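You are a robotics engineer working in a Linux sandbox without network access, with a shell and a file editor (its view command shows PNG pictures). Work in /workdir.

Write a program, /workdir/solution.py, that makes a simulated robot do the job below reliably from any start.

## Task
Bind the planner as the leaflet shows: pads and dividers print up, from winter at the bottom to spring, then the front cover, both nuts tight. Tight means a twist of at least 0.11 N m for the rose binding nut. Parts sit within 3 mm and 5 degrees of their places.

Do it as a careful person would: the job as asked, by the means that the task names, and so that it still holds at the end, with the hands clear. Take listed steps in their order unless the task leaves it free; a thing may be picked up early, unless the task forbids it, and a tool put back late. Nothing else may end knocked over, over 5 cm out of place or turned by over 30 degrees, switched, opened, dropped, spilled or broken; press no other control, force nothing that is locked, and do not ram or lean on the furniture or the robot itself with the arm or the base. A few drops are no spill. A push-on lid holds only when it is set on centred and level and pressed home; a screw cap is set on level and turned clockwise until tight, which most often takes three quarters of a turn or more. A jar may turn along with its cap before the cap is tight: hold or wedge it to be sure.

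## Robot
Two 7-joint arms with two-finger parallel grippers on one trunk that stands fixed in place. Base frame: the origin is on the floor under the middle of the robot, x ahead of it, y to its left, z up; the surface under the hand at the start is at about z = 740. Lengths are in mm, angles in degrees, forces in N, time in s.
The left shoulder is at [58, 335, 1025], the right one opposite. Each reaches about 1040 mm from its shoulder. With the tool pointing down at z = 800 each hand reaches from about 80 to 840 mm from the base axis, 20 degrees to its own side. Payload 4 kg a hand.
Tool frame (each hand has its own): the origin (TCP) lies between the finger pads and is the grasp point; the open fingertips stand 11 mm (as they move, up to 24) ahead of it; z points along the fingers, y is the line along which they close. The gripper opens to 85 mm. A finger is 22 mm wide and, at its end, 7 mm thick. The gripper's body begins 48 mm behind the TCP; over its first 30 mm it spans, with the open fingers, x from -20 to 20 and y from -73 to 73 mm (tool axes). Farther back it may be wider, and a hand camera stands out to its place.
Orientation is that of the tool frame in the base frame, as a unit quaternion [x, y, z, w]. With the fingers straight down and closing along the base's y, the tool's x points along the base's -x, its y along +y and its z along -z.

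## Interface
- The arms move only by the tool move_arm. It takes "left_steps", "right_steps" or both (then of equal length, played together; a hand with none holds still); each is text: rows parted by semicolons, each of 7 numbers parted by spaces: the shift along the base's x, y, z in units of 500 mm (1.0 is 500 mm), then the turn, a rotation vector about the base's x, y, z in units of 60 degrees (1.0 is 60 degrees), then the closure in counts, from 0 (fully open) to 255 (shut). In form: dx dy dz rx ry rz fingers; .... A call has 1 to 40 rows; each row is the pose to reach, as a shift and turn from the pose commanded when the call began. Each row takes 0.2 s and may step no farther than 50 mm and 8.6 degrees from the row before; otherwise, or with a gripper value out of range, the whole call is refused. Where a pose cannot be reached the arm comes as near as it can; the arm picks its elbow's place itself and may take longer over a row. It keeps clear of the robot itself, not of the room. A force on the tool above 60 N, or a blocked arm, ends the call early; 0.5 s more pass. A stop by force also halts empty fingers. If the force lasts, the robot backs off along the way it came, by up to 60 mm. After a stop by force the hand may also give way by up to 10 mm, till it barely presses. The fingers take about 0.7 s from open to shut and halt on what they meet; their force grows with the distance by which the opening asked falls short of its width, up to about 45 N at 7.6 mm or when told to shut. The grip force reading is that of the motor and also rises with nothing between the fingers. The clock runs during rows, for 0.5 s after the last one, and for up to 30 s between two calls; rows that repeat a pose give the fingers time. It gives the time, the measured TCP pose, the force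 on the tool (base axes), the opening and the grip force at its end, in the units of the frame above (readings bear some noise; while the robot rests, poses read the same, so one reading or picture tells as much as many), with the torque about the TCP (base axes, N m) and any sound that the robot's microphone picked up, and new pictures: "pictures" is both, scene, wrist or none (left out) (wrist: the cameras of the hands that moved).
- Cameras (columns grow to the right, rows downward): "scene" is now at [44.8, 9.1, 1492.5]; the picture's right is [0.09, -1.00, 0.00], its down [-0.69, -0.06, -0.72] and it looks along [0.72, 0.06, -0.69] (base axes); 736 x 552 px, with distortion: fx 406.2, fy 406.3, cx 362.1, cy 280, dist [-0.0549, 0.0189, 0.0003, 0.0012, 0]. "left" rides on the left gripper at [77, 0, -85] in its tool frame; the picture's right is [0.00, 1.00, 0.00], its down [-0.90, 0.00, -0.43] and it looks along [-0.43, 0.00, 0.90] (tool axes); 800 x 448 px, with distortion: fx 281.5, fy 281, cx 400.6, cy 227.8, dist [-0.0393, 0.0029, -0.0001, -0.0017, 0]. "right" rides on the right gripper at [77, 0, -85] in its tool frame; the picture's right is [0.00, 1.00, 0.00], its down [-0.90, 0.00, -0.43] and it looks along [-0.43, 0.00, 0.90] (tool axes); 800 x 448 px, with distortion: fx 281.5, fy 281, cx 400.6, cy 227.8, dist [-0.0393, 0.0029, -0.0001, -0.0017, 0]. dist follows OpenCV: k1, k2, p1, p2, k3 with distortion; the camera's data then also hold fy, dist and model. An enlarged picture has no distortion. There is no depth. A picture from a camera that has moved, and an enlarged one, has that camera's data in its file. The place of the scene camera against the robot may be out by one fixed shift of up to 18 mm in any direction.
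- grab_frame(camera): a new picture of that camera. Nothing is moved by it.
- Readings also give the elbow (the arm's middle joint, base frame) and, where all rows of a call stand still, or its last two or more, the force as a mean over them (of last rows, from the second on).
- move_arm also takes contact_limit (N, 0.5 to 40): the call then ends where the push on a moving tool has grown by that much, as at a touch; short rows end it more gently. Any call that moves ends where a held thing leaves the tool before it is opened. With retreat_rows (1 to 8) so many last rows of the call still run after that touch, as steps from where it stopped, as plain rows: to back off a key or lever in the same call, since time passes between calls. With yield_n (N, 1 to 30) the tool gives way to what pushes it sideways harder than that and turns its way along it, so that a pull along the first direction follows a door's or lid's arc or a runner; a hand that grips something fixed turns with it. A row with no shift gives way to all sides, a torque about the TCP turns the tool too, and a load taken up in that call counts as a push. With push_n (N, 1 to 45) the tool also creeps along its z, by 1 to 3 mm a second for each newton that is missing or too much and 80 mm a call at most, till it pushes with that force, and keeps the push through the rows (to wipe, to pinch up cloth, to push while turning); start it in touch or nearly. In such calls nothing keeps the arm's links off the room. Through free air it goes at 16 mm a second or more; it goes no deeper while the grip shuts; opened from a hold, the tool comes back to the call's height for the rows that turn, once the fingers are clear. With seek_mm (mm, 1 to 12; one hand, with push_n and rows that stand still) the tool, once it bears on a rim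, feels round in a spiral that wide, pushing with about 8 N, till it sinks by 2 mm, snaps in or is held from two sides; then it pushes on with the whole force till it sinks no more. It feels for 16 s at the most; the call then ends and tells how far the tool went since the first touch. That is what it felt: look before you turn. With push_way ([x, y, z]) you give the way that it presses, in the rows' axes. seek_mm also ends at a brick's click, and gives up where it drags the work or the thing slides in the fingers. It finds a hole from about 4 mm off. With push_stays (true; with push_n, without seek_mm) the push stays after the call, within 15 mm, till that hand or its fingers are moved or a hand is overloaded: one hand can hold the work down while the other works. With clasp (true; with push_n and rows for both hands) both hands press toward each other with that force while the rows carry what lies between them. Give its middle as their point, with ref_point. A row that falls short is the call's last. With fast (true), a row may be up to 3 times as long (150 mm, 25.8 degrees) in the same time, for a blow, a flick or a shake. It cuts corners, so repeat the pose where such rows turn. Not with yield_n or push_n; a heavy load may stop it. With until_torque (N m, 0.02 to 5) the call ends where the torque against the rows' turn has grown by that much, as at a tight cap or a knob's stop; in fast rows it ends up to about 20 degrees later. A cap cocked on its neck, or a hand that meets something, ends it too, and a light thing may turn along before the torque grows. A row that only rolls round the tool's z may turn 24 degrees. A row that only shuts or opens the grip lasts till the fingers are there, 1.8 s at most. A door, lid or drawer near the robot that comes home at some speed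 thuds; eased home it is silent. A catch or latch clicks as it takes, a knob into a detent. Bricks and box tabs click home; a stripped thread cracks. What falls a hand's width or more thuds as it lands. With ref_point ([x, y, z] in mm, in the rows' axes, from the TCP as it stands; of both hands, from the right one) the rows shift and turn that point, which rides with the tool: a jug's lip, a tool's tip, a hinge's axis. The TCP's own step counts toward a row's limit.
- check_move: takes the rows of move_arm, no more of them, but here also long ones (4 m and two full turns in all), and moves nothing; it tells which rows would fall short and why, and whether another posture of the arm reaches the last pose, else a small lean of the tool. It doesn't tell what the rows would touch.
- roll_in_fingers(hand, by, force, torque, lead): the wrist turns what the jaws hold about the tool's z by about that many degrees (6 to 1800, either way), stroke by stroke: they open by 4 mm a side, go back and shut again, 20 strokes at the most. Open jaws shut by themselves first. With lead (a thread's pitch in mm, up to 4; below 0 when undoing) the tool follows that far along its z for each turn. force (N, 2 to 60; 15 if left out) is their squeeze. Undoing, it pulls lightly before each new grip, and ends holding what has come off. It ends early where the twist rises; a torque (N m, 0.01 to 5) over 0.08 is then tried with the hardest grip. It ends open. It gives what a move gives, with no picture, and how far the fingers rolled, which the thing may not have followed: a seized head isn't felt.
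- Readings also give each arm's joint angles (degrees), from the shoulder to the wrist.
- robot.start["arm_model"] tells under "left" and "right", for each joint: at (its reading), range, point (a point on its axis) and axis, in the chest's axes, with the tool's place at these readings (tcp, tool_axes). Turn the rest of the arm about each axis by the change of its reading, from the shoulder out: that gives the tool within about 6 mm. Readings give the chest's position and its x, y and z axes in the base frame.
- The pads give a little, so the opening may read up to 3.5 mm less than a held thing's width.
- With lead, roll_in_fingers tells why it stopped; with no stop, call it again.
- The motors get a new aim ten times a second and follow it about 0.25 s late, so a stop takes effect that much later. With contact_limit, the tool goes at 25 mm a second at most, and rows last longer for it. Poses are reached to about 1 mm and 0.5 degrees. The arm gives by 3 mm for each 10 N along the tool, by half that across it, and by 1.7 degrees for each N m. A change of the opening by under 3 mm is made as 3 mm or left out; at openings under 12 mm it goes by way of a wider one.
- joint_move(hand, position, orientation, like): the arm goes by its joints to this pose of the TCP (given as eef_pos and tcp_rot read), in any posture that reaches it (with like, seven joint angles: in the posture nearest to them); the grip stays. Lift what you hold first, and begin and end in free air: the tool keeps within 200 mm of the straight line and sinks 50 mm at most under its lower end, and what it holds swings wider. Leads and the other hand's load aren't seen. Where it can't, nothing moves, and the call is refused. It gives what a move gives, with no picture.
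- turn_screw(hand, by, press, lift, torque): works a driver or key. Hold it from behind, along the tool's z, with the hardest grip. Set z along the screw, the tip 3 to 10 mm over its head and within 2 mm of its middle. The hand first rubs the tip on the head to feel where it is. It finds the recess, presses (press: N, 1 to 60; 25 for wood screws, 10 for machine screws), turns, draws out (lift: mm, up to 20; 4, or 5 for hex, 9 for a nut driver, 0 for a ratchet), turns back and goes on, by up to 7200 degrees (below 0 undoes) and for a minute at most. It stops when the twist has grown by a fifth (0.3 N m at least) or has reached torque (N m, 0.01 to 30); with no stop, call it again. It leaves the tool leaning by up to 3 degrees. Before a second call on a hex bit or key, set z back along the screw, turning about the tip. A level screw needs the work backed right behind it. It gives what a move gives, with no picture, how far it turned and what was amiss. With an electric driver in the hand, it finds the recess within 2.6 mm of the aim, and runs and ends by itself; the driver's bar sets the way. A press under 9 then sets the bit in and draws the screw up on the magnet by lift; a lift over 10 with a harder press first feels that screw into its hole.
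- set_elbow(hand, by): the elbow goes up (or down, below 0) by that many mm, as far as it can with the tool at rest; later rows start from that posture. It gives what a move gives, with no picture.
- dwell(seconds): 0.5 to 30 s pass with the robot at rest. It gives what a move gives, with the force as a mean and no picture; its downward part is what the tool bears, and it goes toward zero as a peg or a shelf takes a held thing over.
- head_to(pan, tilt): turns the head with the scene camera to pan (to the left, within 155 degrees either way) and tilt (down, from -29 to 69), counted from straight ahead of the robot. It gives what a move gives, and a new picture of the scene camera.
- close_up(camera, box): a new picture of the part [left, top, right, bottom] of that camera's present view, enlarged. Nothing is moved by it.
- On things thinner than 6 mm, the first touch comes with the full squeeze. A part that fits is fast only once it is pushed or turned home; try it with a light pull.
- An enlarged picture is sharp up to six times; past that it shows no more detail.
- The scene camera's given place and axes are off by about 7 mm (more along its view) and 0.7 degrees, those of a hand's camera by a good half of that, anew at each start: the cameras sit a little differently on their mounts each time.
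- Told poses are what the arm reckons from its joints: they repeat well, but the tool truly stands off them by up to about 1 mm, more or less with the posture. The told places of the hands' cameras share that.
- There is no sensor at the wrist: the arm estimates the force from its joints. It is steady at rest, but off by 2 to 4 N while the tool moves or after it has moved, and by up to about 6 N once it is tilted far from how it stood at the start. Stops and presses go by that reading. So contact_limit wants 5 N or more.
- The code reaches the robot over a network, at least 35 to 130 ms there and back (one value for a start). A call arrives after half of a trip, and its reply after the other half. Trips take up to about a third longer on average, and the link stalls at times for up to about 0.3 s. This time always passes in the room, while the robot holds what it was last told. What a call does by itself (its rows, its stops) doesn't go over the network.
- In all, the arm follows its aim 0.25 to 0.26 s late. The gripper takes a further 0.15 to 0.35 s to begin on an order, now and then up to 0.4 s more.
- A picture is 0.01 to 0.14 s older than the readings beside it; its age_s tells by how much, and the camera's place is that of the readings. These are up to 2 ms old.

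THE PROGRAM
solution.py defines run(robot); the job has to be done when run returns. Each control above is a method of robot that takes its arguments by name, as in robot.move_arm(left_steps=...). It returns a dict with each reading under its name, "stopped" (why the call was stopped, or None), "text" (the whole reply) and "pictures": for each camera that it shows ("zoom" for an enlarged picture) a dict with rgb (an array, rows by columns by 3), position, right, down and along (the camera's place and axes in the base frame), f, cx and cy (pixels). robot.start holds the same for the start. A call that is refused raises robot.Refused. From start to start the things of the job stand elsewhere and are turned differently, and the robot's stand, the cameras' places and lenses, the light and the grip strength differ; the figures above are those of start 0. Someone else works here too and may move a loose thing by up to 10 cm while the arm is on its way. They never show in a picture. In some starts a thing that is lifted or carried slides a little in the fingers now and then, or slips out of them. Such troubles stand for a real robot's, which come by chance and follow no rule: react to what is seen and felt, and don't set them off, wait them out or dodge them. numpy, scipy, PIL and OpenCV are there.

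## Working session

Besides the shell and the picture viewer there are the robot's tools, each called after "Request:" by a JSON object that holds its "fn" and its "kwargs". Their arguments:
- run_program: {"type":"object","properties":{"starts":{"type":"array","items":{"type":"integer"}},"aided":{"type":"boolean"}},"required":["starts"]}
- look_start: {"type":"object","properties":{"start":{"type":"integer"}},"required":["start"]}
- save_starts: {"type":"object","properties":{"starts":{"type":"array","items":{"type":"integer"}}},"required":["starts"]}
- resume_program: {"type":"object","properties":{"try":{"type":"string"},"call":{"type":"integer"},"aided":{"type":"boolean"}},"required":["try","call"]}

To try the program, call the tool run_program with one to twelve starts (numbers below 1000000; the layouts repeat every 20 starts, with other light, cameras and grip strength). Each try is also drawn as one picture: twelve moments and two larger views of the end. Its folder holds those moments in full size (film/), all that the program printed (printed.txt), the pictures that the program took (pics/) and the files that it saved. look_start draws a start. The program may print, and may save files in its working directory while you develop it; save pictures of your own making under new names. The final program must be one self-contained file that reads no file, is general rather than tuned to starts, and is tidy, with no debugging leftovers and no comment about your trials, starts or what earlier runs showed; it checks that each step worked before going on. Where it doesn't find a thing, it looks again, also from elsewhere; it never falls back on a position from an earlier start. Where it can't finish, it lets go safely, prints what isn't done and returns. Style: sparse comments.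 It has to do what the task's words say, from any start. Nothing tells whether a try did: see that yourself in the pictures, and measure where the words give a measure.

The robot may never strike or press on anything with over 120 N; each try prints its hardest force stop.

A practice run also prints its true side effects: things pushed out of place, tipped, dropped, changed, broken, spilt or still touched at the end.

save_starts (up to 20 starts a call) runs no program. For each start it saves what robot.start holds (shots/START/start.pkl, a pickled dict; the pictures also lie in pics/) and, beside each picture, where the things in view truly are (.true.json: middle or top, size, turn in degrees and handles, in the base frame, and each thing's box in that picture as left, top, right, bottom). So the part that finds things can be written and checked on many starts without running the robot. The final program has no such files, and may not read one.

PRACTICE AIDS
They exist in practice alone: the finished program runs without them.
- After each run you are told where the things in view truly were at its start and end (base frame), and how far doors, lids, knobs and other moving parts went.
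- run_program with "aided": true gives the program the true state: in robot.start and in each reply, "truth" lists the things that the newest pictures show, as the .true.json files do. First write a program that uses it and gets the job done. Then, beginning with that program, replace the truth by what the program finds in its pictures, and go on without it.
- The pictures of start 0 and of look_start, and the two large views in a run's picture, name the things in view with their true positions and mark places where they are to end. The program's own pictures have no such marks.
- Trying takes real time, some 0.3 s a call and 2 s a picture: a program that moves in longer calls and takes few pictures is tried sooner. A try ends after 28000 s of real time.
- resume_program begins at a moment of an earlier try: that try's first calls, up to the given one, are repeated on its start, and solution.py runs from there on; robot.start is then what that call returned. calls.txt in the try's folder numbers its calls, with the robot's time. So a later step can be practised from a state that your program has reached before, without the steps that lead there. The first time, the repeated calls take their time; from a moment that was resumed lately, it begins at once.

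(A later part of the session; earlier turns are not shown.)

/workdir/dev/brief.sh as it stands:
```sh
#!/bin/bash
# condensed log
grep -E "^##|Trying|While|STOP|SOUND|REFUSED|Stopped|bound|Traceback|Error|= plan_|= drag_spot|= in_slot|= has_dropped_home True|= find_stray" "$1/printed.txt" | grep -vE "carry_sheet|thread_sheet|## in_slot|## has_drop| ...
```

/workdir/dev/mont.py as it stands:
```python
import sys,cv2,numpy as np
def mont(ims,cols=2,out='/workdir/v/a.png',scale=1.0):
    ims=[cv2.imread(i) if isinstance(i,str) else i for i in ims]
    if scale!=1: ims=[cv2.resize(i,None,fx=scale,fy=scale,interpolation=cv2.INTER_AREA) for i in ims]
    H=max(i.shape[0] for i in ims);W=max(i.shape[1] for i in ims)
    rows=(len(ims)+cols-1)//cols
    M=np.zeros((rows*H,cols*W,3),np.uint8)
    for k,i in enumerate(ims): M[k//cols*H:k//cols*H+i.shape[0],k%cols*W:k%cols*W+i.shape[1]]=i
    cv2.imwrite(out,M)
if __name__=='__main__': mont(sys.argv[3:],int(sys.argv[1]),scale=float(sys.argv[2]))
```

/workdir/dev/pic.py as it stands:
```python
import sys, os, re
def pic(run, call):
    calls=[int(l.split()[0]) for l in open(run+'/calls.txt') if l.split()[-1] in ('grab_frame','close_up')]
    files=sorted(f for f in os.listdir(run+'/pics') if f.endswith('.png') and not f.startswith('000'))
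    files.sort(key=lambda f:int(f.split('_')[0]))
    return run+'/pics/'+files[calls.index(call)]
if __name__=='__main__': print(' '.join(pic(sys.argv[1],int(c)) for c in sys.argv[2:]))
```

Request:
{"fn": "run_program", "kwargs": {"starts": [52,53,54,55,56,57,58,59,60,66,67,71]}}

```text
start 52: the program ran to its end; ended at 1201 s after 499 calls; force stops 0; side effects: none; picture: runs/037_start52/film.png
truly, at the start (base frame, mm): blue page pad middle [757.0, -281.0, 800.0], turned -3.0 degrees; blue tab divider middle [689.0, 331.0, 807.0], turned -157.0 degrees; orange page pad middle [761.0, -201.0, 800.0], turned -3.0 degrees; orange tab divider middle [737.0, 221.0, 807.0], turned -157.0 degrees; yellow page pad middle [755.0, -321.0, 800.0], turned -3.0 degrees; yellow tab divider middle [674.0, 368.0, 807.0], turned -157.0 degrees; green page pad middle [759.0, -241.0, 800.0], turned -3.0 degrees; green tab divider middle [721.0, 258.0, 807.0], turned -157.0 degrees; planner front cover middle [705.0, 295.0, 804.0], turned -157.0 degrees; rose binding nut middle [600.0, 141.0, 746.0], turned -86.0 degrees; rose binding nut middle [619.0, -149.0, 746.0], turned 23.0 degrees; teal earbud case middle [605.0, 610.0, 752.0], turned -20.0 degrees; pink travel mouse middle [620.0, 695.0, 755.0], turned -4.0 degrees; orange battery case middle [700.0, 620.0, 750.0], turned -10.0 degrees; grey action camera middle [732.0, 704.0, 761.0], turned 5.0 degrees; pad rack middle [758.0, -261.0, 771.0], turned -93.0 degrees
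truly, at the end (base frame, mm): blue page pad middle [765.0, 20.0, 780.0], turned -90.0 degrees; blue tab divider middle [758.0, 20.0, 784.0], turned -90.0 degrees; orange page pad middle [765.0, 20.0, 787.0], turned -90.0 degrees; orange tab divider middle [759.0, 20.0, 791.0], turned -90.0 degrees; yellow page pad middle [765.0, 20.0, 794.0], turned -90.0 degrees; yellow tab divider middle [758.0, 20.0, 798.0], turned -90.0 degrees; green page pad middle [765.0, 20.0, 801.0], turned -90.0 degrees; green tab divider middle [758.0, 20.0, 805.0], turned -90.0 degrees; planner front cover middle [765.0, 20.0, 807.0], turned -90.0 degrees; rose binding nut middle [806.0, 59.0, 815.0], turned -80.0 degrees; rose binding nut middle [806.0, -21.0, 815.0], turned 35.0 degrees; tab rack middle [705.0, 296.0, 771.0], turned -67.0 degrees; pad rack middle [758.0, -261.0, 771.0], turned -93.0 degrees; planner back cover middle [765.0, 20.0, 796.0], turned -90.0 degrees; teal earbud case middle [605.0, 610.0, 752.0], turned -20.0 degrees; orange battery case middle [700.0, 620.0, 750.0], turned -10.0 degrees

start 53: the program ran to its end; ended at 1361 s after 702 calls; force stops 0; side effects: org earbuds was pushed out of place; org cells was pushed out of place; picture: runs/037_start53/film.png
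truly, at the start (base frame, mm): blue page pad middle [729.0, -277.0, 800.0], turned 29.0 degrees; blue tab divider middle [751.0, 326.0, 807.0], turned 155.0 degrees; orange page pad middle [691.0, -207.0, 800.0], turned 29.0 degrees; orange tab divider middle [701.0, 217.0, 807.0], turned 155.0 degrees; yellow page pad middle [749.0, -312.0, 800.0], turned 29.0 degrees; yellow tab divider middle [768.0, 362.0, 807.0], turned 155.0 degrees; green page pad middle [710.0, -242.0, 800.0], turned 29.0 degrees; green tab divider middle [718.0, 253.0, 807.0], turned 155.0 degrees; planner front cover middle [735.0, 290.0, 804.0], turned 155.0 degrees; rose binding nut middle [660.0, -43.0, 746.0], turned 157.0 degrees; rose binding nut middle [619.0, 31.0, 746.0], turned 117.0 degrees; pad rack middle [720.0, -260.0, 771.0], turned -61.0 degrees; planner back cover middle [765.0, -30.0, 796.0], turned -90.0 degrees
truly, at the end (base frame, mm): blue page pad middle [764.0, -30.0, 780.0], turned -90.0 degrees; blue tab divider middle [757.0, -30.0, 784.0], turned -90.0 degrees; orange page pad middle [764.0, -30.0, 787.0], turned -90.0 degrees; orange tab divider middle [758.0, -30.0, 791.0], turned -90.0 degrees; yellow page pad middle [764.0, -30.0, 794.0], turned -90.0 degrees; yellow tab divider middle [621.0, 538.0, 741.0], turned 143.0 degrees; green page pad middle [710.0, -242.0, 800.0], turned 29.0 degrees; green tab divider middle [718.0, 254.0, 807.0], turned 155.0 degrees; planner front cover middle [735.0, 290.0, 804.0], turned 155.0 degrees; rose binding nut middle [660.0, -43.0, 746.0], turned 157.0 degrees; rose binding nut middle [619.0, 31.0, 746.0], turned 117.0 degrees; pad rack middle [719.0, -260.0, 771.0], turned -61.0 degrees; tab rack middle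 [735.0, 290.0, 771.0], turned -115.0 degrees; teal earbud case middle [545.0, 598.0, 752.0], turned -37.0 degrees; planner back cover middle [765.0, -30.0, 796.0], turned -90.0 degrees; orange battery case middle [642.0, 608.0, 750.0], turned -48.0 degrees

start 54: the program ran to its end; ended at 1211 s after 527 calls; force stops 0; side effects: none; picture: runs/037_start54/film.png
truly, at the start (base frame, mm): blue page pad middle [706.0, -197.0, 800.0], turned -34.0 degrees; blue tab divider middle [680.0, 398.0, 807.0], turned 169.0 degrees; orange page pad middle [751.0, -131.0, 800.0], turned -34.0 degrees; orange tab divider middle [656.0, 280.0, 807.0], turned 169.0 degrees; yellow page pad middle [683.0, -231.0, 800.0], turned -34.0 degrees; yellow tab divider middle [688.0, 437.0, 807.0], turned 169.0 degrees; green page pad middle [728.0, -164.0, 800.0], turned -34.0 degrees; green tab divider middle [664.0, 320.0, 807.0], turned 169.0 degrees; planner front cover middle [672.0, 359.0, 804.0], turned 169.0 degrees; rose binding nut middle [640.0, 144.0, 746.0], turned -101.0 degrees; rose binding nut middle [614.0, 72.0, 746.0], turned -127.0 degrees; pad rack middle [717.0, -181.0, 771.0], turned -124.0 degrees; planner back cover middle [765.0, 70.0, 796.0], turned -90.0 degrees
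truly, at the end (base frame, mm): blue page pad middle [765.0, 71.0, 780.0], turned -91.0 degrees; blue tab divider middle [757.0, 70.0, 784.0], turned -90.0 degrees; orange page pad middle [764.0, 70.0, 787.0], turned -90.0 degrees; orange tab divider middle [757.0, 70.0, 791.0], turned -90.0 degrees; yellow page pad middle [764.0, 70.0, 794.0], turned -90.0 degrees; yellow tab divider middle [757.0, 70.0, 798.0], turned -90.0 degrees; green page pad middle [764.0, 71.0, 801.0], turned -90.0 degrees; green tab divider middle [757.0, 71.0, 805.0], turned -90.0 degrees; planner front cover middle [765.0, 70.0, 807.0], turned -90.0 degrees; rose binding nut middle [806.0, 110.0, 815.0], turned -88.0 degrees; rose binding nut middle [806.0, 30.0, 815.0], turned 51.0 degrees; tab rack middle [672.0, 359.0, 771.0], turned -101.0 degrees; pad rack middle [717.0, -181.0, 771.0], turned -124.0 degrees; planner back cover middle [765.0, 70.0, 796.0], turned -90.0 degrees

start 55: the program ran to its end; ended at 1168 s after 520 calls; force stops 0; side effects: none; picture: runs/037_start55/film.png
truly, at the start (base frame, mm): blue page pad middle [673.0, -293.0, 800.0], turned -21.0 degrees; blue tab divider middle [697.0, 361.0, 807.0], turned -157.0 degrees; orange page pad middle [702.0, -218.0, 800.0], turned -21.0 degrees; orange tab divider middle [744.0, 251.0, 807.0], turned -157.0 degrees; yellow page pad middle [659.0, -330.0, 800.0], turned -21.0 degrees; yellow tab divider middle [681.0, 398.0, 807.0], turned -157.0 degrees; green page pad middle [688.0, -256.0, 800.0], turned -21.0 degrees; green tab divider middle [728.0, 288.0, 807.0], turned -157.0 degrees; planner front cover middle [712.0, 324.0, 804.0], turned -157.0 degrees; rose binding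 nut middle [642.0, 92.0, 746.0], turned -69.0 degrees; rose binding nut middle [584.0, 42.0, 746.0], turned -72.0 degrees; pad rack middle [681.0, -274.0, 771.0], turned -111.0 degrees
truly, at the end (base frame, mm): blue page pad middle [764.0, 20.0, 780.0], turned -90.0 degrees; blue tab divider middle [757.0, 20.0, 784.0], turned -90.0 degrees; orange page pad middle [765.0, 20.0, 787.0], turned -91.0 degrees; orange tab divider middle [759.0, 20.0, 791.0], turned -90.0 degrees; yellow page pad middle [764.0, 20.0, 794.0], turned -90.0 degrees; yellow tab divider middle [758.0, 20.0, 798.0], turned -90.0 degrees; green page pad middle [764.0, 20.0, 801.0], turned -90.0 degrees; green tab divider middle [757.0, 21.0, 805.0], turned -90.0 degrees; planner front cover middle [764.0, 20.0, 807.0], turned -90.0 degrees; rose binding nut middle [806.0, -20.0, 815.0], turned -9.0 degrees; rose binding nut middle [806.0, 60.0, 815.0], turned -49.0 degrees; pad rack middle [681.0, -274.0, 771.0], turned -111.0 degrees; tab rack middle [712.0, 324.0, 771.0], turned -67.0 degrees; planner back cover middle [765.0, 20.0, 796.0], turned -90.0 degrees; teal earbud case middle [605.0, 610.0, 752.0], turned -20.0 degrees; orange battery case middle [700.0, 620.0, 750.0], turned -10.0 degrees

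start 56: the program ran to its end; ended at 1173 s after 499 calls; force stops 0; side effects: none; picture: runs/037_start56/film.png
truly, at the start (base frame, mm): blue page pad middle [744.0, -366.0, 800.0], turned -27.0 degrees; blue tab divider middle [730.0, 252.0, 807.0], turned 153.0 degrees; orange page pad middle [780.0, -295.0, 800.0], turned -27.0 degrees; orange tab divider middle [675.0, 146.0, 807.0], turned 153.0 degrees; yellow page pad middle [726.0, -402.0, 800.0], turned -27.0 degrees; yellow tab divider middle [748.0, 288.0, 807.0], turned 153.0 degrees; green page pad middle [762.0, -331.0, 800.0], turned -27.0 degrees; green tab divider middle [693.0, 181.0, 807.0], turned 153.0 degrees; planner front cover middle [712.0, 217.0, 804.0], turned 153.0 degrees; rose binding nut middle [658.0, -64.0, 746.0], turned -10.0 degrees; rose binding nut middle [622.0, -19.0, 746.0], turned 96.0 degrees; teal earbud case middle [605.0, 510.0, 752.0], turned -20.0 degrees; pink travel mouse middle [620.0, 595.0, 755.0], turned -4.0 degrees; orange battery case middle [700.0, 520.0, 750.0], turned -10.0 degrees; grey action camera middle [732.0, 604.0, 761.0], turned 5.0 degrees; mini shotgun microphone middle [815.0, 580.0, 757.0], turned -85.0 degrees
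truly, at the end (base frame, mm): blue page pad middle [766.0, -80.0, 780.0], turned -90.0 degrees; blue tab divider middle [759.0, -80.0, 784.0], turned -90.0 degrees; orange page pad middle [766.0, -80.0, 787.0], turned -90.0 degrees; orange tab divider middle [758.0, -80.0, 791.0], turned -90.0 degrees; yellow page pad middle [765.0, -80.0, 794.0], turned -90.0 degrees; yellow tab divider middle [758.0, -80.0, 798.0], turned -90.0 degrees; green page pad middle [765.0, -80.0, 801.0], turned -90.0 degrees; green tab divider middle [758.0, -80.0, 805.0], turned -90.0 degrees; planner front cover middle [765.0, -80.0, 807.0], turned -90.0 degrees; rose binding nut middle [806.0, -121.0, 815.0], turned -28.0 degrees; rose binding nut middle [806.0, -41.0, 815.0], turned 92.0 degrees; tab rack middle [712.0, 217.0, 771.0], turned -117.0 degrees; pad rack middle [753.0, -348.0, 771.0], turned -117.0 degrees; teal earbud case middle [605.0, 510.0, 752.0], turned -20.0 degrees; planner back cover middle [765.0, -81.0, 796.0], turned -90.0 degrees; orange battery case middle [700.0, 520.0, 750.0], turned -10.0 degrees

start 57: the program ran to its end; ended at 1145 s after 493 calls; force stops 0; side effects: none; picture: runs/037_start57/film.png
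truly, at the start (base frame, mm): blue page pad middle [705.0, -269.0, 800.0], turned -21.0 degrees; blue tab divider middle [753.0, 387.0, 807.0], turned 178.0 degrees; orange page pad middle [733.0, -194.0, 800.0], turned -21.0 degrees; orange tab divider middle [749.0, 267.0, 807.0], turned 178.0 degrees; yellow page pad middle [691.0, -306.0, 800.0], turned -21.0 degrees; yellow tab divider middle [754.0, 427.0, 807.0], turned 178.0 degrees; green page pad middle [719.0, -231.0, 800.0], turned -21.0 degrees; green tab divider middle [750.0, 307.0, 807.0], turned 178.0 degrees; planner front cover middle [751.0, 347.0, 804.0], turned 178.0 degrees; rose binding nut middle [671.0, 71.0, 746.0], turned -118.0 degrees; rose binding nut middle [598.0, -9.0, 746.0], turned -29.0 degrees; pad rack middle [712.0, -250.0, 771.0], turned -111.0 degrees; teal earbud case middle [605.0, 610.0, 752.0], turned -20.0 degrees; pink travel mouse middle [620.0, 695.0, 755.0], turned -4.0 degrees; orange battery case middle [700.0, 620.0, 750.0], turned -10.0 degrees; grey action camera middle [732.0, 704.0, 761.0], turned 5.0 degrees
truly, at the end (base frame, mm): blue page pad middle [764.0, 20.0, 780.0], turned -90.0 degrees; blue tab divider middle [757.0, 20.0, 784.0], turned -90.0 degrees; orange page pad middle [764.0, 20.0, 787.0], turned -90.0 degrees; orange tab divider middle [759.0, 20.0, 791.0], turned -90.0 degrees; yellow page pad middle [764.0, 20.0, 794.0], turned -90.0 degrees; yellow tab divider middle [758.0, 21.0, 798.0], turned -91.0 degrees; green page pad middle [764.0, 20.0, 801.0], turned -90.0 degrees; green tab divider middle [757.0, 21.0, 805.0], turned -90.0 degrees; planner front cover middle [765.0, 20.0, 807.0], turned -90.0 degrees; rose binding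 nut middle [806.0, 60.0, 815.0], turned -134.0 degrees; rose binding nut middle [806.0, -20.0, 815.0], turned -35.0 degrees; pad rack middle [712.0, -250.0, 771.0], turned -110.0 degrees; tab rack middle [751.0, 347.0, 771.0], turned -92.0 degrees; planner back cover middle [765.0, 20.0, 796.0], turned -90.0 degrees; teal earbud case middle [605.0, 610.0, 752.0], turned -20.0 degrees; orange battery case middle [700.0, 620.0, 750.0], turned -10.0 degrees

start 58: the program ran to its end; ended at 1167 s after 501 calls; force stops 0; side effects: none; picture: runs/037_start58/film.png
truly, at the start (base frame, mm): blue page pad middle [728.0, -247.0, 800.0], turned 25.0 degrees; blue tab divider middle [679.0, 326.0, 807.0], turned -156.0 degrees; orange page pad middle [695.0, -174.0, 800.0], turned 25.0 degrees; orange tab divider middle [729.0, 217.0, 807.0], turned -156.0 degrees; yellow page pad middle [745.0, -283.0, 800.0], turned 25.0 degrees; yellow tab divider middle [663.0, 363.0, 807.0], turned -156.0 degrees; green page pad middle [712.0, -210.0, 800.0], turned 25.0 degrees; green tab divider middle [712.0, 253.0, 807.0], turned -156.0 degrees; planner front cover middle [696.0, 290.0, 804.0], turned -156.0 degrees; rose binding nut middle [622.0, 83.0, 746.0], turned -158.0 degrees; rose binding nut middle [598.0, -10.0, 746.0], turned -68.0 degrees; teal earbud case middle [605.0, 610.0, 752.0], turned -20.0 degrees; pink travel mouse middle [620.0, 695.0, 755.0], turned -4.0 degrees; orange battery case middle [700.0, 620.0, 750.0], turned -10.0 degrees; grey action camera middle [732.0, 704.0, 761.0], turned 5.0 degrees
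truly, at the end (base frame, mm): blue page pad middle [764.0, 20.0, 780.0], turned -90.0 degrees; blue tab divider middle [757.0, 19.0, 784.0], turned -90.0 degrees; orange page pad middle [764.0, 19.0, 787.0], turned -90.0 degrees; orange tab divider middle [759.0, 20.0, 791.0], turned -90.0 degrees; yellow page pad middle [764.0, 20.0, 794.0], turned -90.0 degrees; yellow tab divider middle [757.0, 20.0, 798.0], turned -90.0 degrees; green page pad middle [764.0, 20.0, 801.0], turned -90.0 degrees; green tab divider middle [757.0, 20.0, 805.0], turned -90.0 degrees; planner front cover middle [764.0, 20.0, 807.0], turned -90.0 degrees; rose binding nut middle [806.0, 59.0, 815.0], turned -140.0 degrees; rose binding nut middle [806.0, -21.0, 815.0], turned -67.0 degrees; tab rack middle [696.0, 290.0, 771.0], turned -66.0 degrees; pad rack middle [720.0, -229.0, 771.0], turned -66.0 degrees; planner back cover middle [765.0, 20.0, 796.0], turned -90.0 degrees; teal earbud case middle [605.0, 610.0, 752.0], turned -20.0 degrees; orange battery case middle [700.0, 620.0, 750.0], turned -10.0 degrees

start 59: the program ran to its end; ended at 1332 s after 549 calls; force stops 0; side effects: none; picture: runs/037_start59/film.png
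truly, at the start (base frame, mm): blue page pad middle [727.0, -187.0, 800.0], turned 13.0 degrees; blue tab divider middle [745.0, 412.0, 807.0], turned 168.0 degrees; orange page pad middle [708.0, -109.0, 800.0], turned 13.0 degrees; orange tab divider middle [719.0, 295.0, 807.0], turned 168.0 degrees; yellow page pad middle [736.0, -225.0, 800.0], turned 13.0 degrees; yellow tab divider middle [753.0, 451.0, 807.0], turned 168.0 degrees; green page pad middle [718.0, -148.0, 800.0], turned 13.0 degrees; green tab divider middle [728.0, 334.0, 807.0], turned 168.0 degrees; planner front cover middle [736.0, 373.0, 804.0], turned 168.0 degrees; rose binding nut middle [733.0, 142.0, 746.0], turned -15.0 degrees; rose binding nut middle [622.0, 10.0, 746.0], turned 121.0 degrees; planner back cover middle [815.0, 70.0, 796.0], turned -90.0 degrees; pad rack middle [722.0, -167.0, 771.0], turned -77.0 degrees; tab rack middle [736.0, 373.0, 771.0], turned -102.0 degrees
truly, at the end (base frame, mm): blue page pad middle [815.0, 70.0, 780.0], turned -90.0 degrees; blue tab divider middle [808.0, 69.0, 784.0], turned -89.0 degrees; orange page pad middle [814.0, 70.0, 787.0], turned -90.0 degrees; orange tab divider middle [809.0, 70.0, 791.0], turned -90.0 degrees; yellow page pad middle [814.0, 70.0, 794.0], turned -90.0 degrees; yellow tab divider middle [808.0, 70.0, 798.0], turned -90.0 degrees; green page pad middle [814.0, 70.0, 801.0], turned -90.0 degrees; green tab divider middle [807.0, 70.0, 805.0], turned -90.0 degrees; planner front cover middle [815.0, 70.0, 807.0], turned -91.0 degrees; rose binding nut middle [856.0, 109.0, 815.0], turned -45.0 degrees; rose binding nut middle [856.0, 29.0, 815.0], turned 107.0 degrees; pad rack middle [722.0, -167.0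, 771.0], turned -77.0 degrees; tab rack middle [736.0, 373.0, 771.0], turned -102.0 degrees; planner back cover middle [815.0, 70.0, 796.0], turned -90.0 degrees

start 60: the program ran to its end; ended at 1121 s after 492 calls; force stops 0; side effects: none; picture: runs/037_start60/film.png
truly, at the start (base frame, mm): blue page pad middle [720.0, -262.0, 800.0], turned -6.0 degrees; blue tab divider middle [695.0, 410.0, 807.0], turned -159.0 degrees; orange page pad middle [729.0, -182.0, 800.0], turned -6.0 degrees; orange tab divider middle [738.0, 298.0, 807.0], turned -159.0 degrees; yellow page pad middle [716.0, -302.0, 800.0], turned -6.0 degrees; yellow tab divider middle [680.0, 448.0, 807.0], turned -159.0 degrees; green page pad middle [724.0, -222.0, 800.0], turned -6.0 degrees; green tab divider middle [724.0, 336.0, 807.0], turned -159.0 degrees; planner front cover middle [709.0, 373.0, 804.0], turned -159.0 degrees; rose binding nut middle [586.0, 88.0, 746.0], turned -82.0 degrees; rose binding nut middle [653.0, -94.0, 746.0], turned -6.0 degrees
truly, at the end (base frame, mm): blue page pad middle [765.0, 70.0, 780.0], turned -91.0 degrees; blue tab divider middle [758.0, 70.0, 784.0], turned -90.0 degrees; orange page pad middle [765.0, 70.0, 787.0], turned -90.0 degrees; orange tab divider middle [759.0, 70.0, 791.0], turned -90.0 degrees; yellow page pad middle [765.0, 70.0, 794.0], turned -90.0 degrees; yellow tab divider middle [759.0, 70.0, 798.0], turned -90.0 degrees; green page pad middle [764.0, 70.0, 801.0], turned -90.0 degrees; green tab divider middle [757.0, 70.0, 805.0], turned -90.0 degrees; planner front cover middle [765.0, 70.0, 807.0], turned -90.0 degrees; rose binding nut middle [806.0, 109.0, 815.0],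 turned -50.0 degrees; rose binding nut middle [806.0, 29.0, 815.0], turned 34.0 degrees; pad rack middle [722.0, -243.0, 771.0], turned -96.0 degrees; tab rack middle [709.0, 373.0, 771.0], turned -69.0 degrees; planner back cover middle [765.0, 70.0, 796.0], turned -90.0 degrees; planner leaflet middle [977.0, 169.0, 873.0], turned -98.0 degrees

start 66: the program ran to its end; ended at 1418 s after 581 calls; force stops 0; side effects: none; picture: runs/037_start66/film.png
truly, at the start (base frame, mm): blue page pad middle [714.0, -349.0, 800.0], turned -24.0 degrees; blue tab divider middle [726.0, 299.0, 807.0], turned -179.0 degrees; orange page pad middle [747.0, -276.0, 800.0], turned -24.0 degrees; orange tab divider middle [728.0, 179.0, 807.0], turned -179.0 degrees; yellow page pad middle [698.0, -386.0, 800.0], turned -24.0 degrees; yellow tab divider middle [726.0, 339.0, 807.0], turned -179.0 degrees; green page pad middle [730.0, -313.0, 800.0], turned -24.0 degrees; green tab divider middle [727.0, 219.0, 807.0], turned -179.0 degrees; planner front cover middle [727.0, 259.0, 804.0], turned -179.0 degrees; rose binding nut middle [705.0, 102.0, 746.0], turned 117.0 degrees; rose binding nut middle [613.0, -51.0, 746.0], turned -94.0 degrees; teal earbud case middle [655.0, 560.0, 752.0], turned -20.0 degrees; pink travel mouse middle [670.0, 645.0, 755.0], turned -4.0 degrees; pad rack middle [722.0, -331.0, 771.0], turned -114.0 degrees; orange battery case middle [750.0, 570.0, 750.0], turned -10.0 degrees; grey action camera middle [782.0, 654.0, 761.0], turned 5.0 degrees
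truly, at the end (base frame, mm): blue page pad middle [814.0, -30.0, 780.0], turned -90.0 degrees; blue tab divider middle [807.0, -30.0, 784.0], turned -90.0 degrees; orange page pad middle [814.0, -30.0, 787.0], turned -90.0 degrees; orange tab divider middle [807.0, -30.0, 791.0], turned -90.0 degrees; yellow page pad middle [814.0, -30.0, 794.0], turned -90.0 degrees; yellow tab divider middle [808.0, -30.0, 798.0], turned -90.0 degrees; green page pad middle [814.0, -30.0, 801.0], turned -90.0 degrees; green tab divider middle [807.0, -30.0, 805.0], turned -90.0 degrees; planner front cover middle [814.0, -30.0, 807.0], turned -90.0 degrees; rose binding nut middle [856.0, 9.0, 815.0], turned 77.0 degrees; rose binding nut middle [856.0, -71.0, 815.0], turned -94.0 degrees; tab rack middle [727.0, 260.0, 771.0], turned -89.0 degrees; pad rack middle [722.0, -331.0, 771.0], turned -114.0 degrees; teal earbud case middle [655.0, 560.0, 752.0], turned -20.0 degrees; planner back cover middle [815.0, -30.0, 796.0], turned -90.0 degrees; orange battery case middle [750.0, 570.0, 750.0], turned -10.0 degrees

start 67: the program ran to its end; ended at 1386 s after 573 calls; force stops 0; side effects: none; picture: runs/037_start67/film.png
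truly, at the start (base frame, mm): blue page pad middle [741.0, -351.0, 800.0], turned 7.0 degrees; blue tab divider middle [678.0, 247.0, 807.0], turned -180.0 degrees; orange page pad middle [731.0, -271.0, 800.0], turned 7.0 degrees; orange tab divider middle [678.0, 127.0, 807.0], turned -180.0 degrees; yellow page pad middle [745.0, -390.0, 800.0], turned 7.0 degrees; yellow tab divider middle [678.0, 287.0, 807.0], turned -180.0 degrees; green page pad middle [736.0, -311.0, 800.0], turned 7.0 degrees; green tab divider middle [678.0, 167.0, 807.0], turned -180.0 degrees; planner front cover middle [678.0, 207.0, 804.0], turned -180.0 degrees; rose binding nut middle [641.0, 66.0, 746.0], turned -98.0 degrees; rose binding nut middle [733.0, -157.0, 746.0], turned 179.0 degrees; teal earbud case middle [655.0, 560.0, 752.0], turned -20.0 degrees; pink travel mouse middle [670.0, 645.0, 755.0], turned -4.0 degrees; orange battery case middle [750.0, 570.0, 750.0], turned -10.0 degrees; grey action camera middle [782.0, 654.0, 761.0], turned 5.0 degrees; pad rack middle [738.0, -331.0, 771.0], turned -83.0 degrees
truly, at the end (base frame, mm): blue page pad middle [814.0, -30.0, 780.0], turned -90.0 degrees; blue tab divider middle [807.0, -30.0, 784.0], turned -90.0 degrees; orange page pad middle [814.0, -30.0, 787.0], turned -90.0 degrees; orange tab divider middle [809.0, -31.0, 791.0], turned -90.0 degrees; yellow page pad middle [814.0, -31.0, 794.0], turned -90.0 degrees; yellow tab divider middle [809.0, -30.0, 798.0], turned -90.0 degrees; green page pad middle [814.0, -31.0, 801.0], turned -90.0 degrees; green tab divider middle [807.0, -31.0, 805.0], turned -90.0 degrees; planner front cover middle [814.0, -30.0, 807.0], turned -90.0 degrees; rose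 binding nut middle [856.0, 9.0, 815.0], turned -129.0 degrees; rose binding nut middle [856.0, -71.0, 815.0], turned -170.0 degrees; tab rack middle [678.0, 207.0, 771.0], turned -90.0 degrees; pad rack middle [738.0, -331.0, 771.0], turned -83.0 degrees; teal earbud case middle [655.0, 560.0, 752.0], turned -20.0 degrees; planner back cover middle [815.0, -30.0, 796.0], turned -90.0 degrees; orange battery case middle [750.0, 570.0, 750.0], turned -10.0 degrees

start 71: the program ran to its end; ended at 1959 s after 852 calls; force stops 0; side effects: none; picture: runs/037_start71/film.png
truly, at the start (base frame, mm): blue page pad middle [699.0, -307.0, 800.0], turned 0.0 degrees; blue tab divider middle [688.0, 277.0, 807.0], turned -152.0 degrees; orange page pad middle [699.0, -227.0, 800.0], turned 0.0 degrees; orange tab divider middle [745.0, 171.0, 807.0], turned -152.0 degrees; yellow page pad middle [699.0, -347.0, 800.0], turned 0.0 degrees; yellow tab divider middle [670.0, 312.0, 807.0], turned -152.0 degrees; green page pad middle [699.0, -267.0, 800.0], turned 0.0 degrees; green tab divider middle [726.0, 206.0, 807.0], turned -152.0 degrees; planner front cover middle [707.0, 241.0, 804.0], turned -152.0 degrees; rose binding nut middle [699.0, 66.0, 746.0], turned -8.0 degrees; rose binding nut middle [675.0, -93.0, 746.0], turned -44.0 degrees; teal earbud case middle [655.0, 560.0, 752.0], turned -20.0 degrees; pink travel mouse middle [670.0, 645.0, 755.0], turned -4.0 degrees; orange battery case middle [750.0, 570.0, 750.0], turned -10.0 degrees
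truly, at the end (base frame, mm): blue page pad middle [814.0, -31.0, 780.0], turned -90.0 degrees; blue tab divider middle [808.0, -30.0, 784.0], turned -90.0 degrees; orange page pad middle [815.0, -31.0, 787.0], turned -90.0 degrees; orange tab divider middle [808.0, -30.0, 791.0], turned -90.0 degrees; yellow page pad middle [815.0, -30.0, 794.0], turned -90.0 degrees; yellow tab divider middle [808.0, -30.0, 798.0], turned -90.0 degrees; green page pad middle [814.0, -30.0, 801.0], turned -90.0 degrees; green tab divider middle [807.0, -30.0, 805.0], turned -90.0 degrees; planner front cover middle [814.0, -30.0, 807.0], turned -90.0 degrees; rose binding nut middle [856.0, 9.0, 815.0], turned -42.0 degrees; rose binding nut middle [856.0, -71.0, 815.0], turned -88.0 degrees; pad rack middle [699.0, -287.0, 771.0], turned -90.0 degrees; tab rack middle [707.0, 241.0, 771.0], turned -62.0 degrees; teal earbud case middle [655.0, 560.0, 752.0], turned -20.0 degrees; planner back cover middle [815.0, -31.0, 796.0], turned -90.0 degrees; orange battery case middle [750.0, 570.0, 750.0], turned -10.0 degrees
```

```bash
cd /workdir; for d in runs/037_*; do echo "== $d"; dev/brief.sh $d 130 | grep -E "Trying|While|REFUSED|Stopped|Trace|bound" | uniq -c | head -8; done; dev/brief.sh runs/037_start53 190 | awk '/bind \(summer divider/{f=1} f' | head -50
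```

```text
== runs/037_start52
      1 The planner is bound.
== runs/037_start53
      1 Trying again: the left hand did not arrive (stopped in row 4 (left hand): the held thing left the tool; the commanded pose is now 
      4 Trying again: the fingers did not close on the summer divider
      1 Trying again: the right hand did not arrive (stopped in row 2 (right hand): the arm was blocked (hand on the other arm); the comma
      1 Stopped: the right hand did not arrive (stopped in row 2 (right hand): the arm was blocked (hand on the other arm); the commanded 
== runs/037_start54
      1 Trying again: the right hand did not arrive (stopped in row 1 (right hand): the held thing left the tool; the commanded pose is no
      1 The planner is bound.
== runs/037_start55
      1 Trying again: the left hand did not arrive (stopped in row 5 (left hand): the held thing left the tool; the commanded pose is now 
      1 The planner is bound.
== runs/037_start56
      1 The planner is bound.
== runs/037_start57
      1 The planner is bound.
== runs/037_start58
      1 The planner is bound.
== runs/037_start59
      1 Trying again: the fingers did not close on the nut
      1 The planner is bound.
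== runs/037_start60
      1 The planner is bound.
== runs/037_start66
      1 Trying again: the left hand did not arrive (stopped in row 3 (left hand): the held thing left the tool; the commanded pose is now 
      1 Trying again: the fingers did not close on the nut
      1 The planner is bound.
== runs/037_start67
      1 The planner is bound.
== runs/037_start71
      1 Trying again: the left hand did not arrive (stopped in row 9 (left hand): the held thing left the tool; the commanded pose is now 
      1 The planner is bound.
## bind (summer divider)
157 t=303.1 move l p[734.9 378.6 983.7] e390 q[ -9 54 -14 34 9 88 25] F[ 1.1 -0.2 -1.3] w0.0 g30 STOP stopped in row 4 (left hand): the held thing left the tool; the commanded pose is now th
Trying again: the left hand did not arrive (stopped in row 4 (left hand): the held thing left the tool; the commanded pose is now the measured one)
## bind (summer divider)
 = in_slot False
 = find_stray (0.32, [797.14 446.29 739.96], [[-0.93 -0.37 0.02] [ 0.37 -0.93 -0.01] [ 0.02 0. 1. ]])
 = find_stray (0.36, [796.91 446.68 738.73], [[-0.93 -0.37 0. ] [ 0.37 -0.93 -0.01] [ 0.01 -0.01 1. ]])
 = plan_drag [-103.92 60. 0. ]
 = drag_spot [808.91 446.68 741. ]
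 = find_stray (0.24, [662.45 438.45 867.32], [[ 0.41 -0.91 0.12] [ 0.73 0.4 0.55] [-0.55 -0.14 0.82]])
 = find_stray (0.19, [685.82 451.04 885.49], [[ 0.32 0.92 -0.21] [ 0.66 -0.38 -0.65] [-0.68 0.07 -0.73]])
 = find_stray (0.42, [697.88 491.27 754.25], [[-0.93 -0.37 -0.03] [ 0.37 -0.93 0.05] [-0.05 0.03 1. ]])
 = plan_drag [-103.92 60. 0. ]
 = drag_spot [683.7 511.73 751.72]
 = find_stray (0.20, [801.12 -28.75 796.44], [[ 0.06 -0.78 0.62] [ 0.99 0.1 0.03] [-0.08 0.62 0.78]])
 = find_stray (0.18, [791.13 -28.61 810.61], [[ 0.01 -0.77 0.63] [ 1. 0. -0.01] [ 0. 0.63 0.77]])
 = find_stray (0.23, [625.23 489.29 811.44], [[ 0.7 0.59 0.4 ] [-0.05 0.6 -0.8 ] [-0.71 0.54 0.45]])
 = plan_face_grip left at [551.79 460.65 825.68] z [0.81 0.54 0.23] y [ 0.4 -0.8 0.45] open 34 dip 0
Trying again: the fingers did not close on the summer divider
## bind (summer divider)
 = in_slot False
 = find_stray (0.21, [801.39 -28.12 796.35], [[ 0.06 -0.78 0.62] [ 1. 0.09 0.02] [-0.07 0.62 0.78]])
 = find_stray (0.18, [789.72 -29.26 812.59], [[ 0.02 -0.78 0.63] [ 1. 0.04 0.02] [-0.04 0.63 0.78]])
 = find_stray (0.22, [634.6 481.72 812.95], [[-0.58 -0.59 0.56] [-0.08 -0.64 -0.76] [ 0.81 -0.49 0.32]])
 = plan_face_grip right at [569.8 444.61 836.91] z [ 0.83 0.51 -0.23] y [ 0.56 -0.76 0.32] open 34 dip 0
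Trying again: the fingers did not close on the summer divider
## bind (summer divider)
 = in_slot False
 = find_stray (0.20, [791.95 -29.51 809.26], [[-0.02 -0.78 0.63] [ 1. -0.03 -0. ] [ 0.02 0.63 0.78]])
 = find_stray (0.18, [792.06 -28.19 808.86], [[ 0. -0.78 0.62] [ 1. 0.01 0. ] [-0.01 0.62 0.78]])
 = find_stray (0.23, [624.28 491. 809.65], [[-0.71 -0.6 0.37] [ 0.07 -0.59 -0.8 ] [ 0.7 -0.54 0.46]])
 = plan_face_grip left at [564.57 455.75 795.69] z [0.82 0.52 0.24] y [ 0.37 -0.8 0.46] open 34 dip 0
Trying again: the fingers did not close on the summer divider
## bind (summer divider)
 = in_slot False
 = find_stray (0.20, [792.14 -28.12 808.9 ], [[ 0.01 -0.78 0.63] [ 1. 0.01 0. ] [-0.01 0.63 0.78]])
 = find_stray (0.17, [791.16 -28.46 810.16], [[-0.01 -0.78 0.63] [ 1. -0.01 0. ] [ 0. 0.63 0.78]])
 = find_stray (0.24, [627.74 487.7 812.95], [[-0.33 0.83 -0.45] [-0.12 -0.51 -0.85] [-0.94 -0.22 0.27]])
 = plan_drag [ -31.06 -115.91 0. ]
 = drag_spot [631.03 493.88 836.95]
 = find_stray (0.22, [792.25 -28.24 808.87], [[-0.01 -0.78 0.63] [ 1. -0.01 0. ] [ 0. 0.63 0.78]])
 = find_stray (0.17, [791.57 -29.39 809.52], [[-0.01 -0.78 0.63] [ 1. -0.01 0. ] [ 0. 0.63 0.78]])
 = find_stray (0.22, [627.63 486.35 814.9 ], [[-0.33 0.84 -0.44] [-0.11 -0.49 -0.86] [-0.94 -0.24 0.26]])
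 = plan_drag [ -31.06 -115.91 0. ]
 = drag_spot [630.66 492.33 838.99]
 = find_stray (0.19, [792.63 -28.39 808.36], [[ 0.01 -0.77 0.64] [ 1. 0.02 0.01] [-0.02 0.64 0.77]])
 = find_stray (0.16, [805.05 -29.26 794.7 ], [[ 0.05 -0.72 0.7 ] [ 1. 0.08 0. ] [-0.06 0.69 0.72]])
 = find_stray (0.22, [626.17 490.66 807.24], [[-0.69 -0.59 0.42] [ 0.03 -0.6 -0.8 ] [ 0.72 -0.54 0.44]])
 = plan_face_grip left at [553.23 460.83 821.55] z [0.8 0.55 0.23] y [ 0.42 -0.8 0.44] open 34 dip 0
Trying again: the fingers did not close on the summer divider
```

```bash
cd /workdir; grep -E "^ ?[0-9]+ " runs/037_start53/printed.txt | sed -n 150,200p | sed -E 's/ q\[.*\] w/ w/; s/  +/ /g' | cut -c1-80 | paste - - ; grep -B6 "hand on the other arm" runs/037_start53/printed.txt | head -12| sed -E 's/ F\[.*\] w/ w/; s/  +/ /g' | cut -c1-150
```

```text
159 t=306.6 join l p[ 589. 279.9 1009.4] e337 w0.0 g30 	160 t=308.6 move l p[697.6 396.9 989.8] e451 w85.2 g0 
161 pic close_up left	162 t=312.0 join l p[ 589.8 280.3 1010. ] e338 w85.2 g0 
163 t=314.7 move l p[ 542.7 -28.9 1009. ] e196 w85.2 g0 	164 pic grab_frame left
165 t=316.9 move l p[ 663. 121.7 1008.4] e263 w85.2 g0 	166 pic grab_frame left
167 t=319.0 move l p[ 562.6 291.9 1009.2] e340 w85.2 g0 	168 pic grab_frame left
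169 t=322.3 join l p[ 590.3 280.1 1009.9] e338 w85.2 g0 	170 t=324.8 move r p[ 542.2 -27.4 1008.6] e-229 w85.2 g0 
171 pic grab_frame right	172 t=327.0 move r p[ 663.2 -179.7 1008.2] e-290 w85.2 g0 
173 pic grab_frame right	174 t=329.1 move r p[ 562.2 -348. 1009.2] e-354 w85.2 g0 
175 pic grab_frame right	176 t=332.5 join r p[ 590.1 -279.7 1009.7] e-337 w85.2 g0 
177 t=339.8 move l p[ 627.6 -88.9 1008.8] e137 w85.2 g0 	178 pic grab_frame left
179 t=342.6 move l p[ 607.6 201.9 1008.8] e303 w85.2 g0 	180 pic grab_frame left
181 t=344.6 move l p[ 647.9 351.4 1008.8] e370 w85.2 g0 	182 pic grab_frame left
183 t=347.7 join l p[ 589.7 280.1 1009.8] e342 w85.2 g0 	184 t=350.3 move r p[ 627.2 31.7 1009.2] e-176 w85.2 g0 
185 pic grab_frame right	186 t=353.1 move r p[ 607.8 -258.3 1008.7] e-323 w85.2 g0 
187 pic grab_frame right	188 t=355.1 move r p[ 647.6 -409.1 1008.8] e-393 w85.2 g0 
189 pic grab_frame right	190 t=358.2 join r p[ 589.9 -279.9 1010.2] e-339 w85.2 g0 
191 t=374.0 move l p[804. 446.1 790.1] e388 w0.0 g24 	192 t=376.1 move l p[804.8 446.3 766.7] e388 w0.0 g24 STOP stopped in row 7 (lef
193 t=383.4 move l p[705.2 504.3 766.1] e427 w0.0 g24 	194 t=384.6 move l p[700.4 505.9 798.5] e423 w0.0 g24 
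195 t=385.5 move l p[705.1 503.9 805.2] e424 w0.0 g23 	196 t=387.9 move l p[657.3 492. 958.7] e400 w0.0 g24 
197 t=391.4 join l p[ 590.4 280.2 1009.6] e341 w0.0 g24 	198 t=394.1 move l p[ 542.2 -28.2 1009.5] e198 w85.2 g0 
199 pic grab_frame left	200 t=396.4 move l p[ 662.3 121.6 1008.1] e266 w85.2 g0 
201 pic grab_frame left	202 t=398.6 move l p[ 562.8 291.7 1009.1] e342 w85.2 g0 
203 pic grab_frame left	204 t=401.9 join l p[ 590.6 280.3 1010. ] e340 w85.2 g0 
205 t=404.4 move r p[ 542.1 -28.6 1008.8] e-232 w85.2 g0 	206 pic grab_frame right
207 t=406.6 move r p[ 663.3 -178.4 1008.1] e-294 w85.2 g0 	208 pic grab_frame right
209 t=408.8 move r p[ 562.6 -348.3 1009.2] e-357 w85.2 g0 	
694 t=1345.5 move r p[ 593.7 187.9 1002.6] e-27 q[ 77 47 37 105 -20 -38 4] w34.1 g0 
695 t=1346.7 move r p[ 584.4 245.5 1002.1] e1 q[ 83 52 41 96 -30 -29 9] w34.8 g4 
696 t=1347.6 move r p[ 583.2 248.4 1003.1] e-0 q[ 82 52 40 96 -30 -30 9] w35.3 g5 
697 t=1348.9 move r p[ 561.4 322.8 1009.8] e31 q[ 89 58 48 84 -41 -19 13] w34.1 g2 
698 t=1349.8 move r p[ 566.2 316.3 1006.5] e30 q[ 89 58 48 85 -40 -20 12] w34.1 g0 
699 t=1351.6 move r p[ 568.4 353.5 1006.2] e71 q[ 96 72 70 74 -61 -1 13] w37.9 g14 
700 t=1353.1 move r p[ 565.5 370.7 1007.6] e69 q[ 94 71 67 72 -59 -2 14] w34.3 g1 STOP stopped in row 2 (right hand): the arm was blocked (hand on the
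Trying again: the right hand did not arrive (stopped in row 2 (right hand): the arm was blocked (hand on the other arm); the commanded pose is now the
## clear_hands ()
701 t=1354.5 move r p[ 531.7 351.5 1016.3] e54 q[ 98 66 63 80 -55 -7 15] w34.3 g0 
702 t=1360.7 join r p[ 589.9 -280.2 1010.3] e-338 q[ -1 33 -10 69 6 79 -9] w34.1 g0 
## clear_hands ()
```

```bash
cd /workdir; grep -E "^ ?[0-9]+ " runs/037_start53/printed.txt | grep -A1 -E "move l p\[ ?(56|64)[0-9.]+ +(29|35)" | grep pic | tr '\n' ' '; python3 dev/mont.py 2 1 $(python3 dev/pic.py runs/037_start53 168 182 217 251)
```

```text
168 pic grab_frame left 182 pic grab_frame left 203 pic grab_frame left 217 pic grab_frame left 239 pic grab_frame left 253 pic grab_frame left 313 pic grab_frame left 327 pic grab_frame left 383 pic grab_frame left 397 pic grab_frame left 463 pic grab_frame left 477 pic grab_frame left 499 pic grab_frame left 513 pic grab_frame left 535 pic grab_frame left 549 pic grab_frame left 609 pic grab_frame left 623 pic grab_frame left 645 pic grab_frame left 659 pic grab_frame left 
```

```bash
cd /workdir; python3 dev/mont.py 2 1 $(python3 dev/pic.py runs/037_start53 168 182 217 253)
```

```text
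(no output)
```

View /workdir/v/a.png

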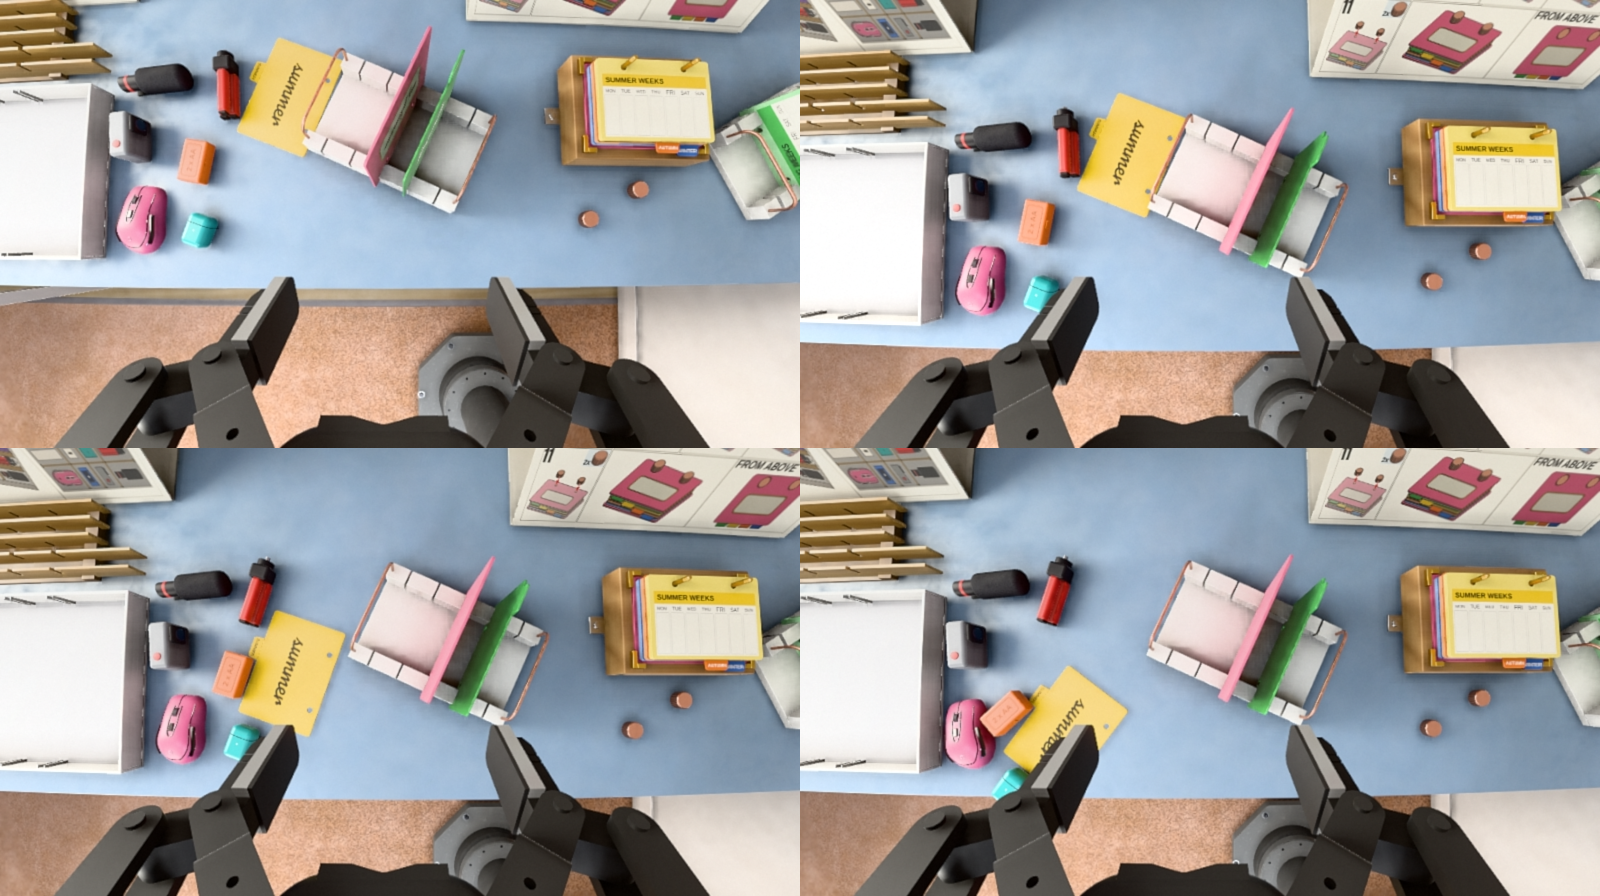

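```bash
cd /workdir; for r in 037_start59 037_start66 036_start119; do echo == $r; grep -B9 -A22 "did not close on the nut" runs/$r/printed.txt | grep -E "pick_nut|= inspect_nut|Trying|w0.0|STOP" | sed -E 's/ q\[[^]]*\]//; s/ T\[[^]]*\]//; s/np.float64//g; s/array//g; s/([0-9]\.[0-9])[0-9]+/\1/g; s/  +/ /g' | cut -c1-150; done; dev/brief.sh runs/037_start71 110 | awk '/Trying/{f=1} /mount_nut/{f=0} f' | grep -vE "drag_spot" | head -40
```

```text
== 037_start59
 = inspect_nut Nut(foot=([644.9 , 100.1, 740. ]), bore=([-0., -0., -1.]))
## pick_nut (left, [644.9 100.1 740. ], NutGrip(room=(50.1), lean=37, yaw=(-21.8), back=2.5))
271 t=505.9 move l p[637.8 103.2 767.1] e202 F[-0.3 -1.1 2.4] w0.0 g32 
Trying again: the fingers did not close on the nut
== 037_start66
 = inspect_nut Nut(foot=([612.6, -52.0, 740. ]), bore=([-0., -0., -1.]))
## pick_nut (right, [612.6 -52.0 740. ], NutGrip(room=(107.3), lean=35, yaw=(27.0), back=2.5))
399 t=867.4 move r p[606.2 -55.2 767.2] e-169 F[ 0.6 0.4 -0.4] w0.0 g21 
Trying again: the fingers did not close on the nut
== 036_start119
 = inspect_nut Nut(foot=([622.0, 9.2 , 740. ]), bore=([-0., -0., -1.]))
## pick_nut (left, [622.0 9.2 740. ], NutGrip(room=(77.2), lean=38, yaw=(-30.0), back=2.5))
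307 t=542.6 move l p[615. 13.5 766.9] e129 F[-0.3 1.7 -0.5] w0.0 g18 
Trying again: the fingers did not close on the nut
Trying again: the left hand did not arrive (stopped in row 9 (left hand): the held thing left the tool; the co
## bind (summer divider)
 = in_slot False
 = find_stray (0.97, [666.53 74.09 771.95], [[ 0.83 -0.43 -0.37] [ 0.39 0.9 -0.18] [ 0.41 0. 0.91]])
 = plan_drag [-24.59 -91.76 0. ]
 = find_stray (0.77, [639.43 -7.05 747.95], [[ 0.9 -0.43 -0.08] [ 0.43 0.9 -0.04] [ 0.09 -0. 1. ]])
 = plan_drag [ -0. -70. 0.]
 = find_stray (0.78, [640.21 -78.21 747.4 ], [[-0.97 0.23 -0.08] [-0.23 -0.97 -0.01] [-0.08 0.01 1. ]])
 = plan_drag [ 0. 95. 0.]
 = find_stray (0.84, [641.48 18.79 746.88], [[ 0.93 -0.35 -0.07] [ 0.35 0.94 -0.03] [ 0.08 0. 1. ]])
 = plan_drag [ -0. -95. 0.]
 = find_stray (0.79, [645.21 -76.86 747.25], [[ 0.97 -0.23 -0.07] [ 0.23 0.97 -0.02] [ 0.07 -0. 1. ]])
 = plan_drag [ 0. 45. 0.]
 = find_stray (0.73, [645.1 -30.71 747.37], [[ 0.95 -0.3 -0.07] [ 0.3 0.95 -0.03] [ 0.07 0.01 1. ]])
 = plan_drag [ -0. -70. 0.]
 = find_stray (0.88, [ 645.2 -100.32 747.56], [[-0.98 0.21 -0.06] [-0.21 -0.98 -0.03] [-0.07 -0.01 1. ]])
 = plan_drag [ 0. 45. 0.]
 = find_stray (0.75, [645.69 -55.67 747.19], [[-0.96 0.27 -0.06] [-0.27 -0.96 -0.03] [-0.07 -0.02 1. ]])
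 = plan_drag [ -0. -45. 0.]
 = find_stray (0.89, [646.17 -99.53 740.99], [[ 0.97 -0.23 -0. ] [ 0.23 0.97 0. ] [ 0. -0. 1. ]])
 = plan_drag [-56.24 56.24 0. ]
 = find_stray (0.73, [590.51 -46.05 740.66], [[-0.97 0.23 0.01] [-0.23 -0.97 0. ] [ 0.01 0. 1. ]])
 = plan_face_grip right at [521.91 -84.04 741. ] z [0.81 0.58 0. ] y [ 0. 0. -1.] open 34 dip 0
## hand_over (summer divider, right, ([-29.48 1.1 93.25], [[-0.38 -0.93 -0. ] [-0.01 0. 1. ] [-0.93 0.38 -0.01
## bind (spring pad)
## bind (spring divider)
## bind (front cover)
```

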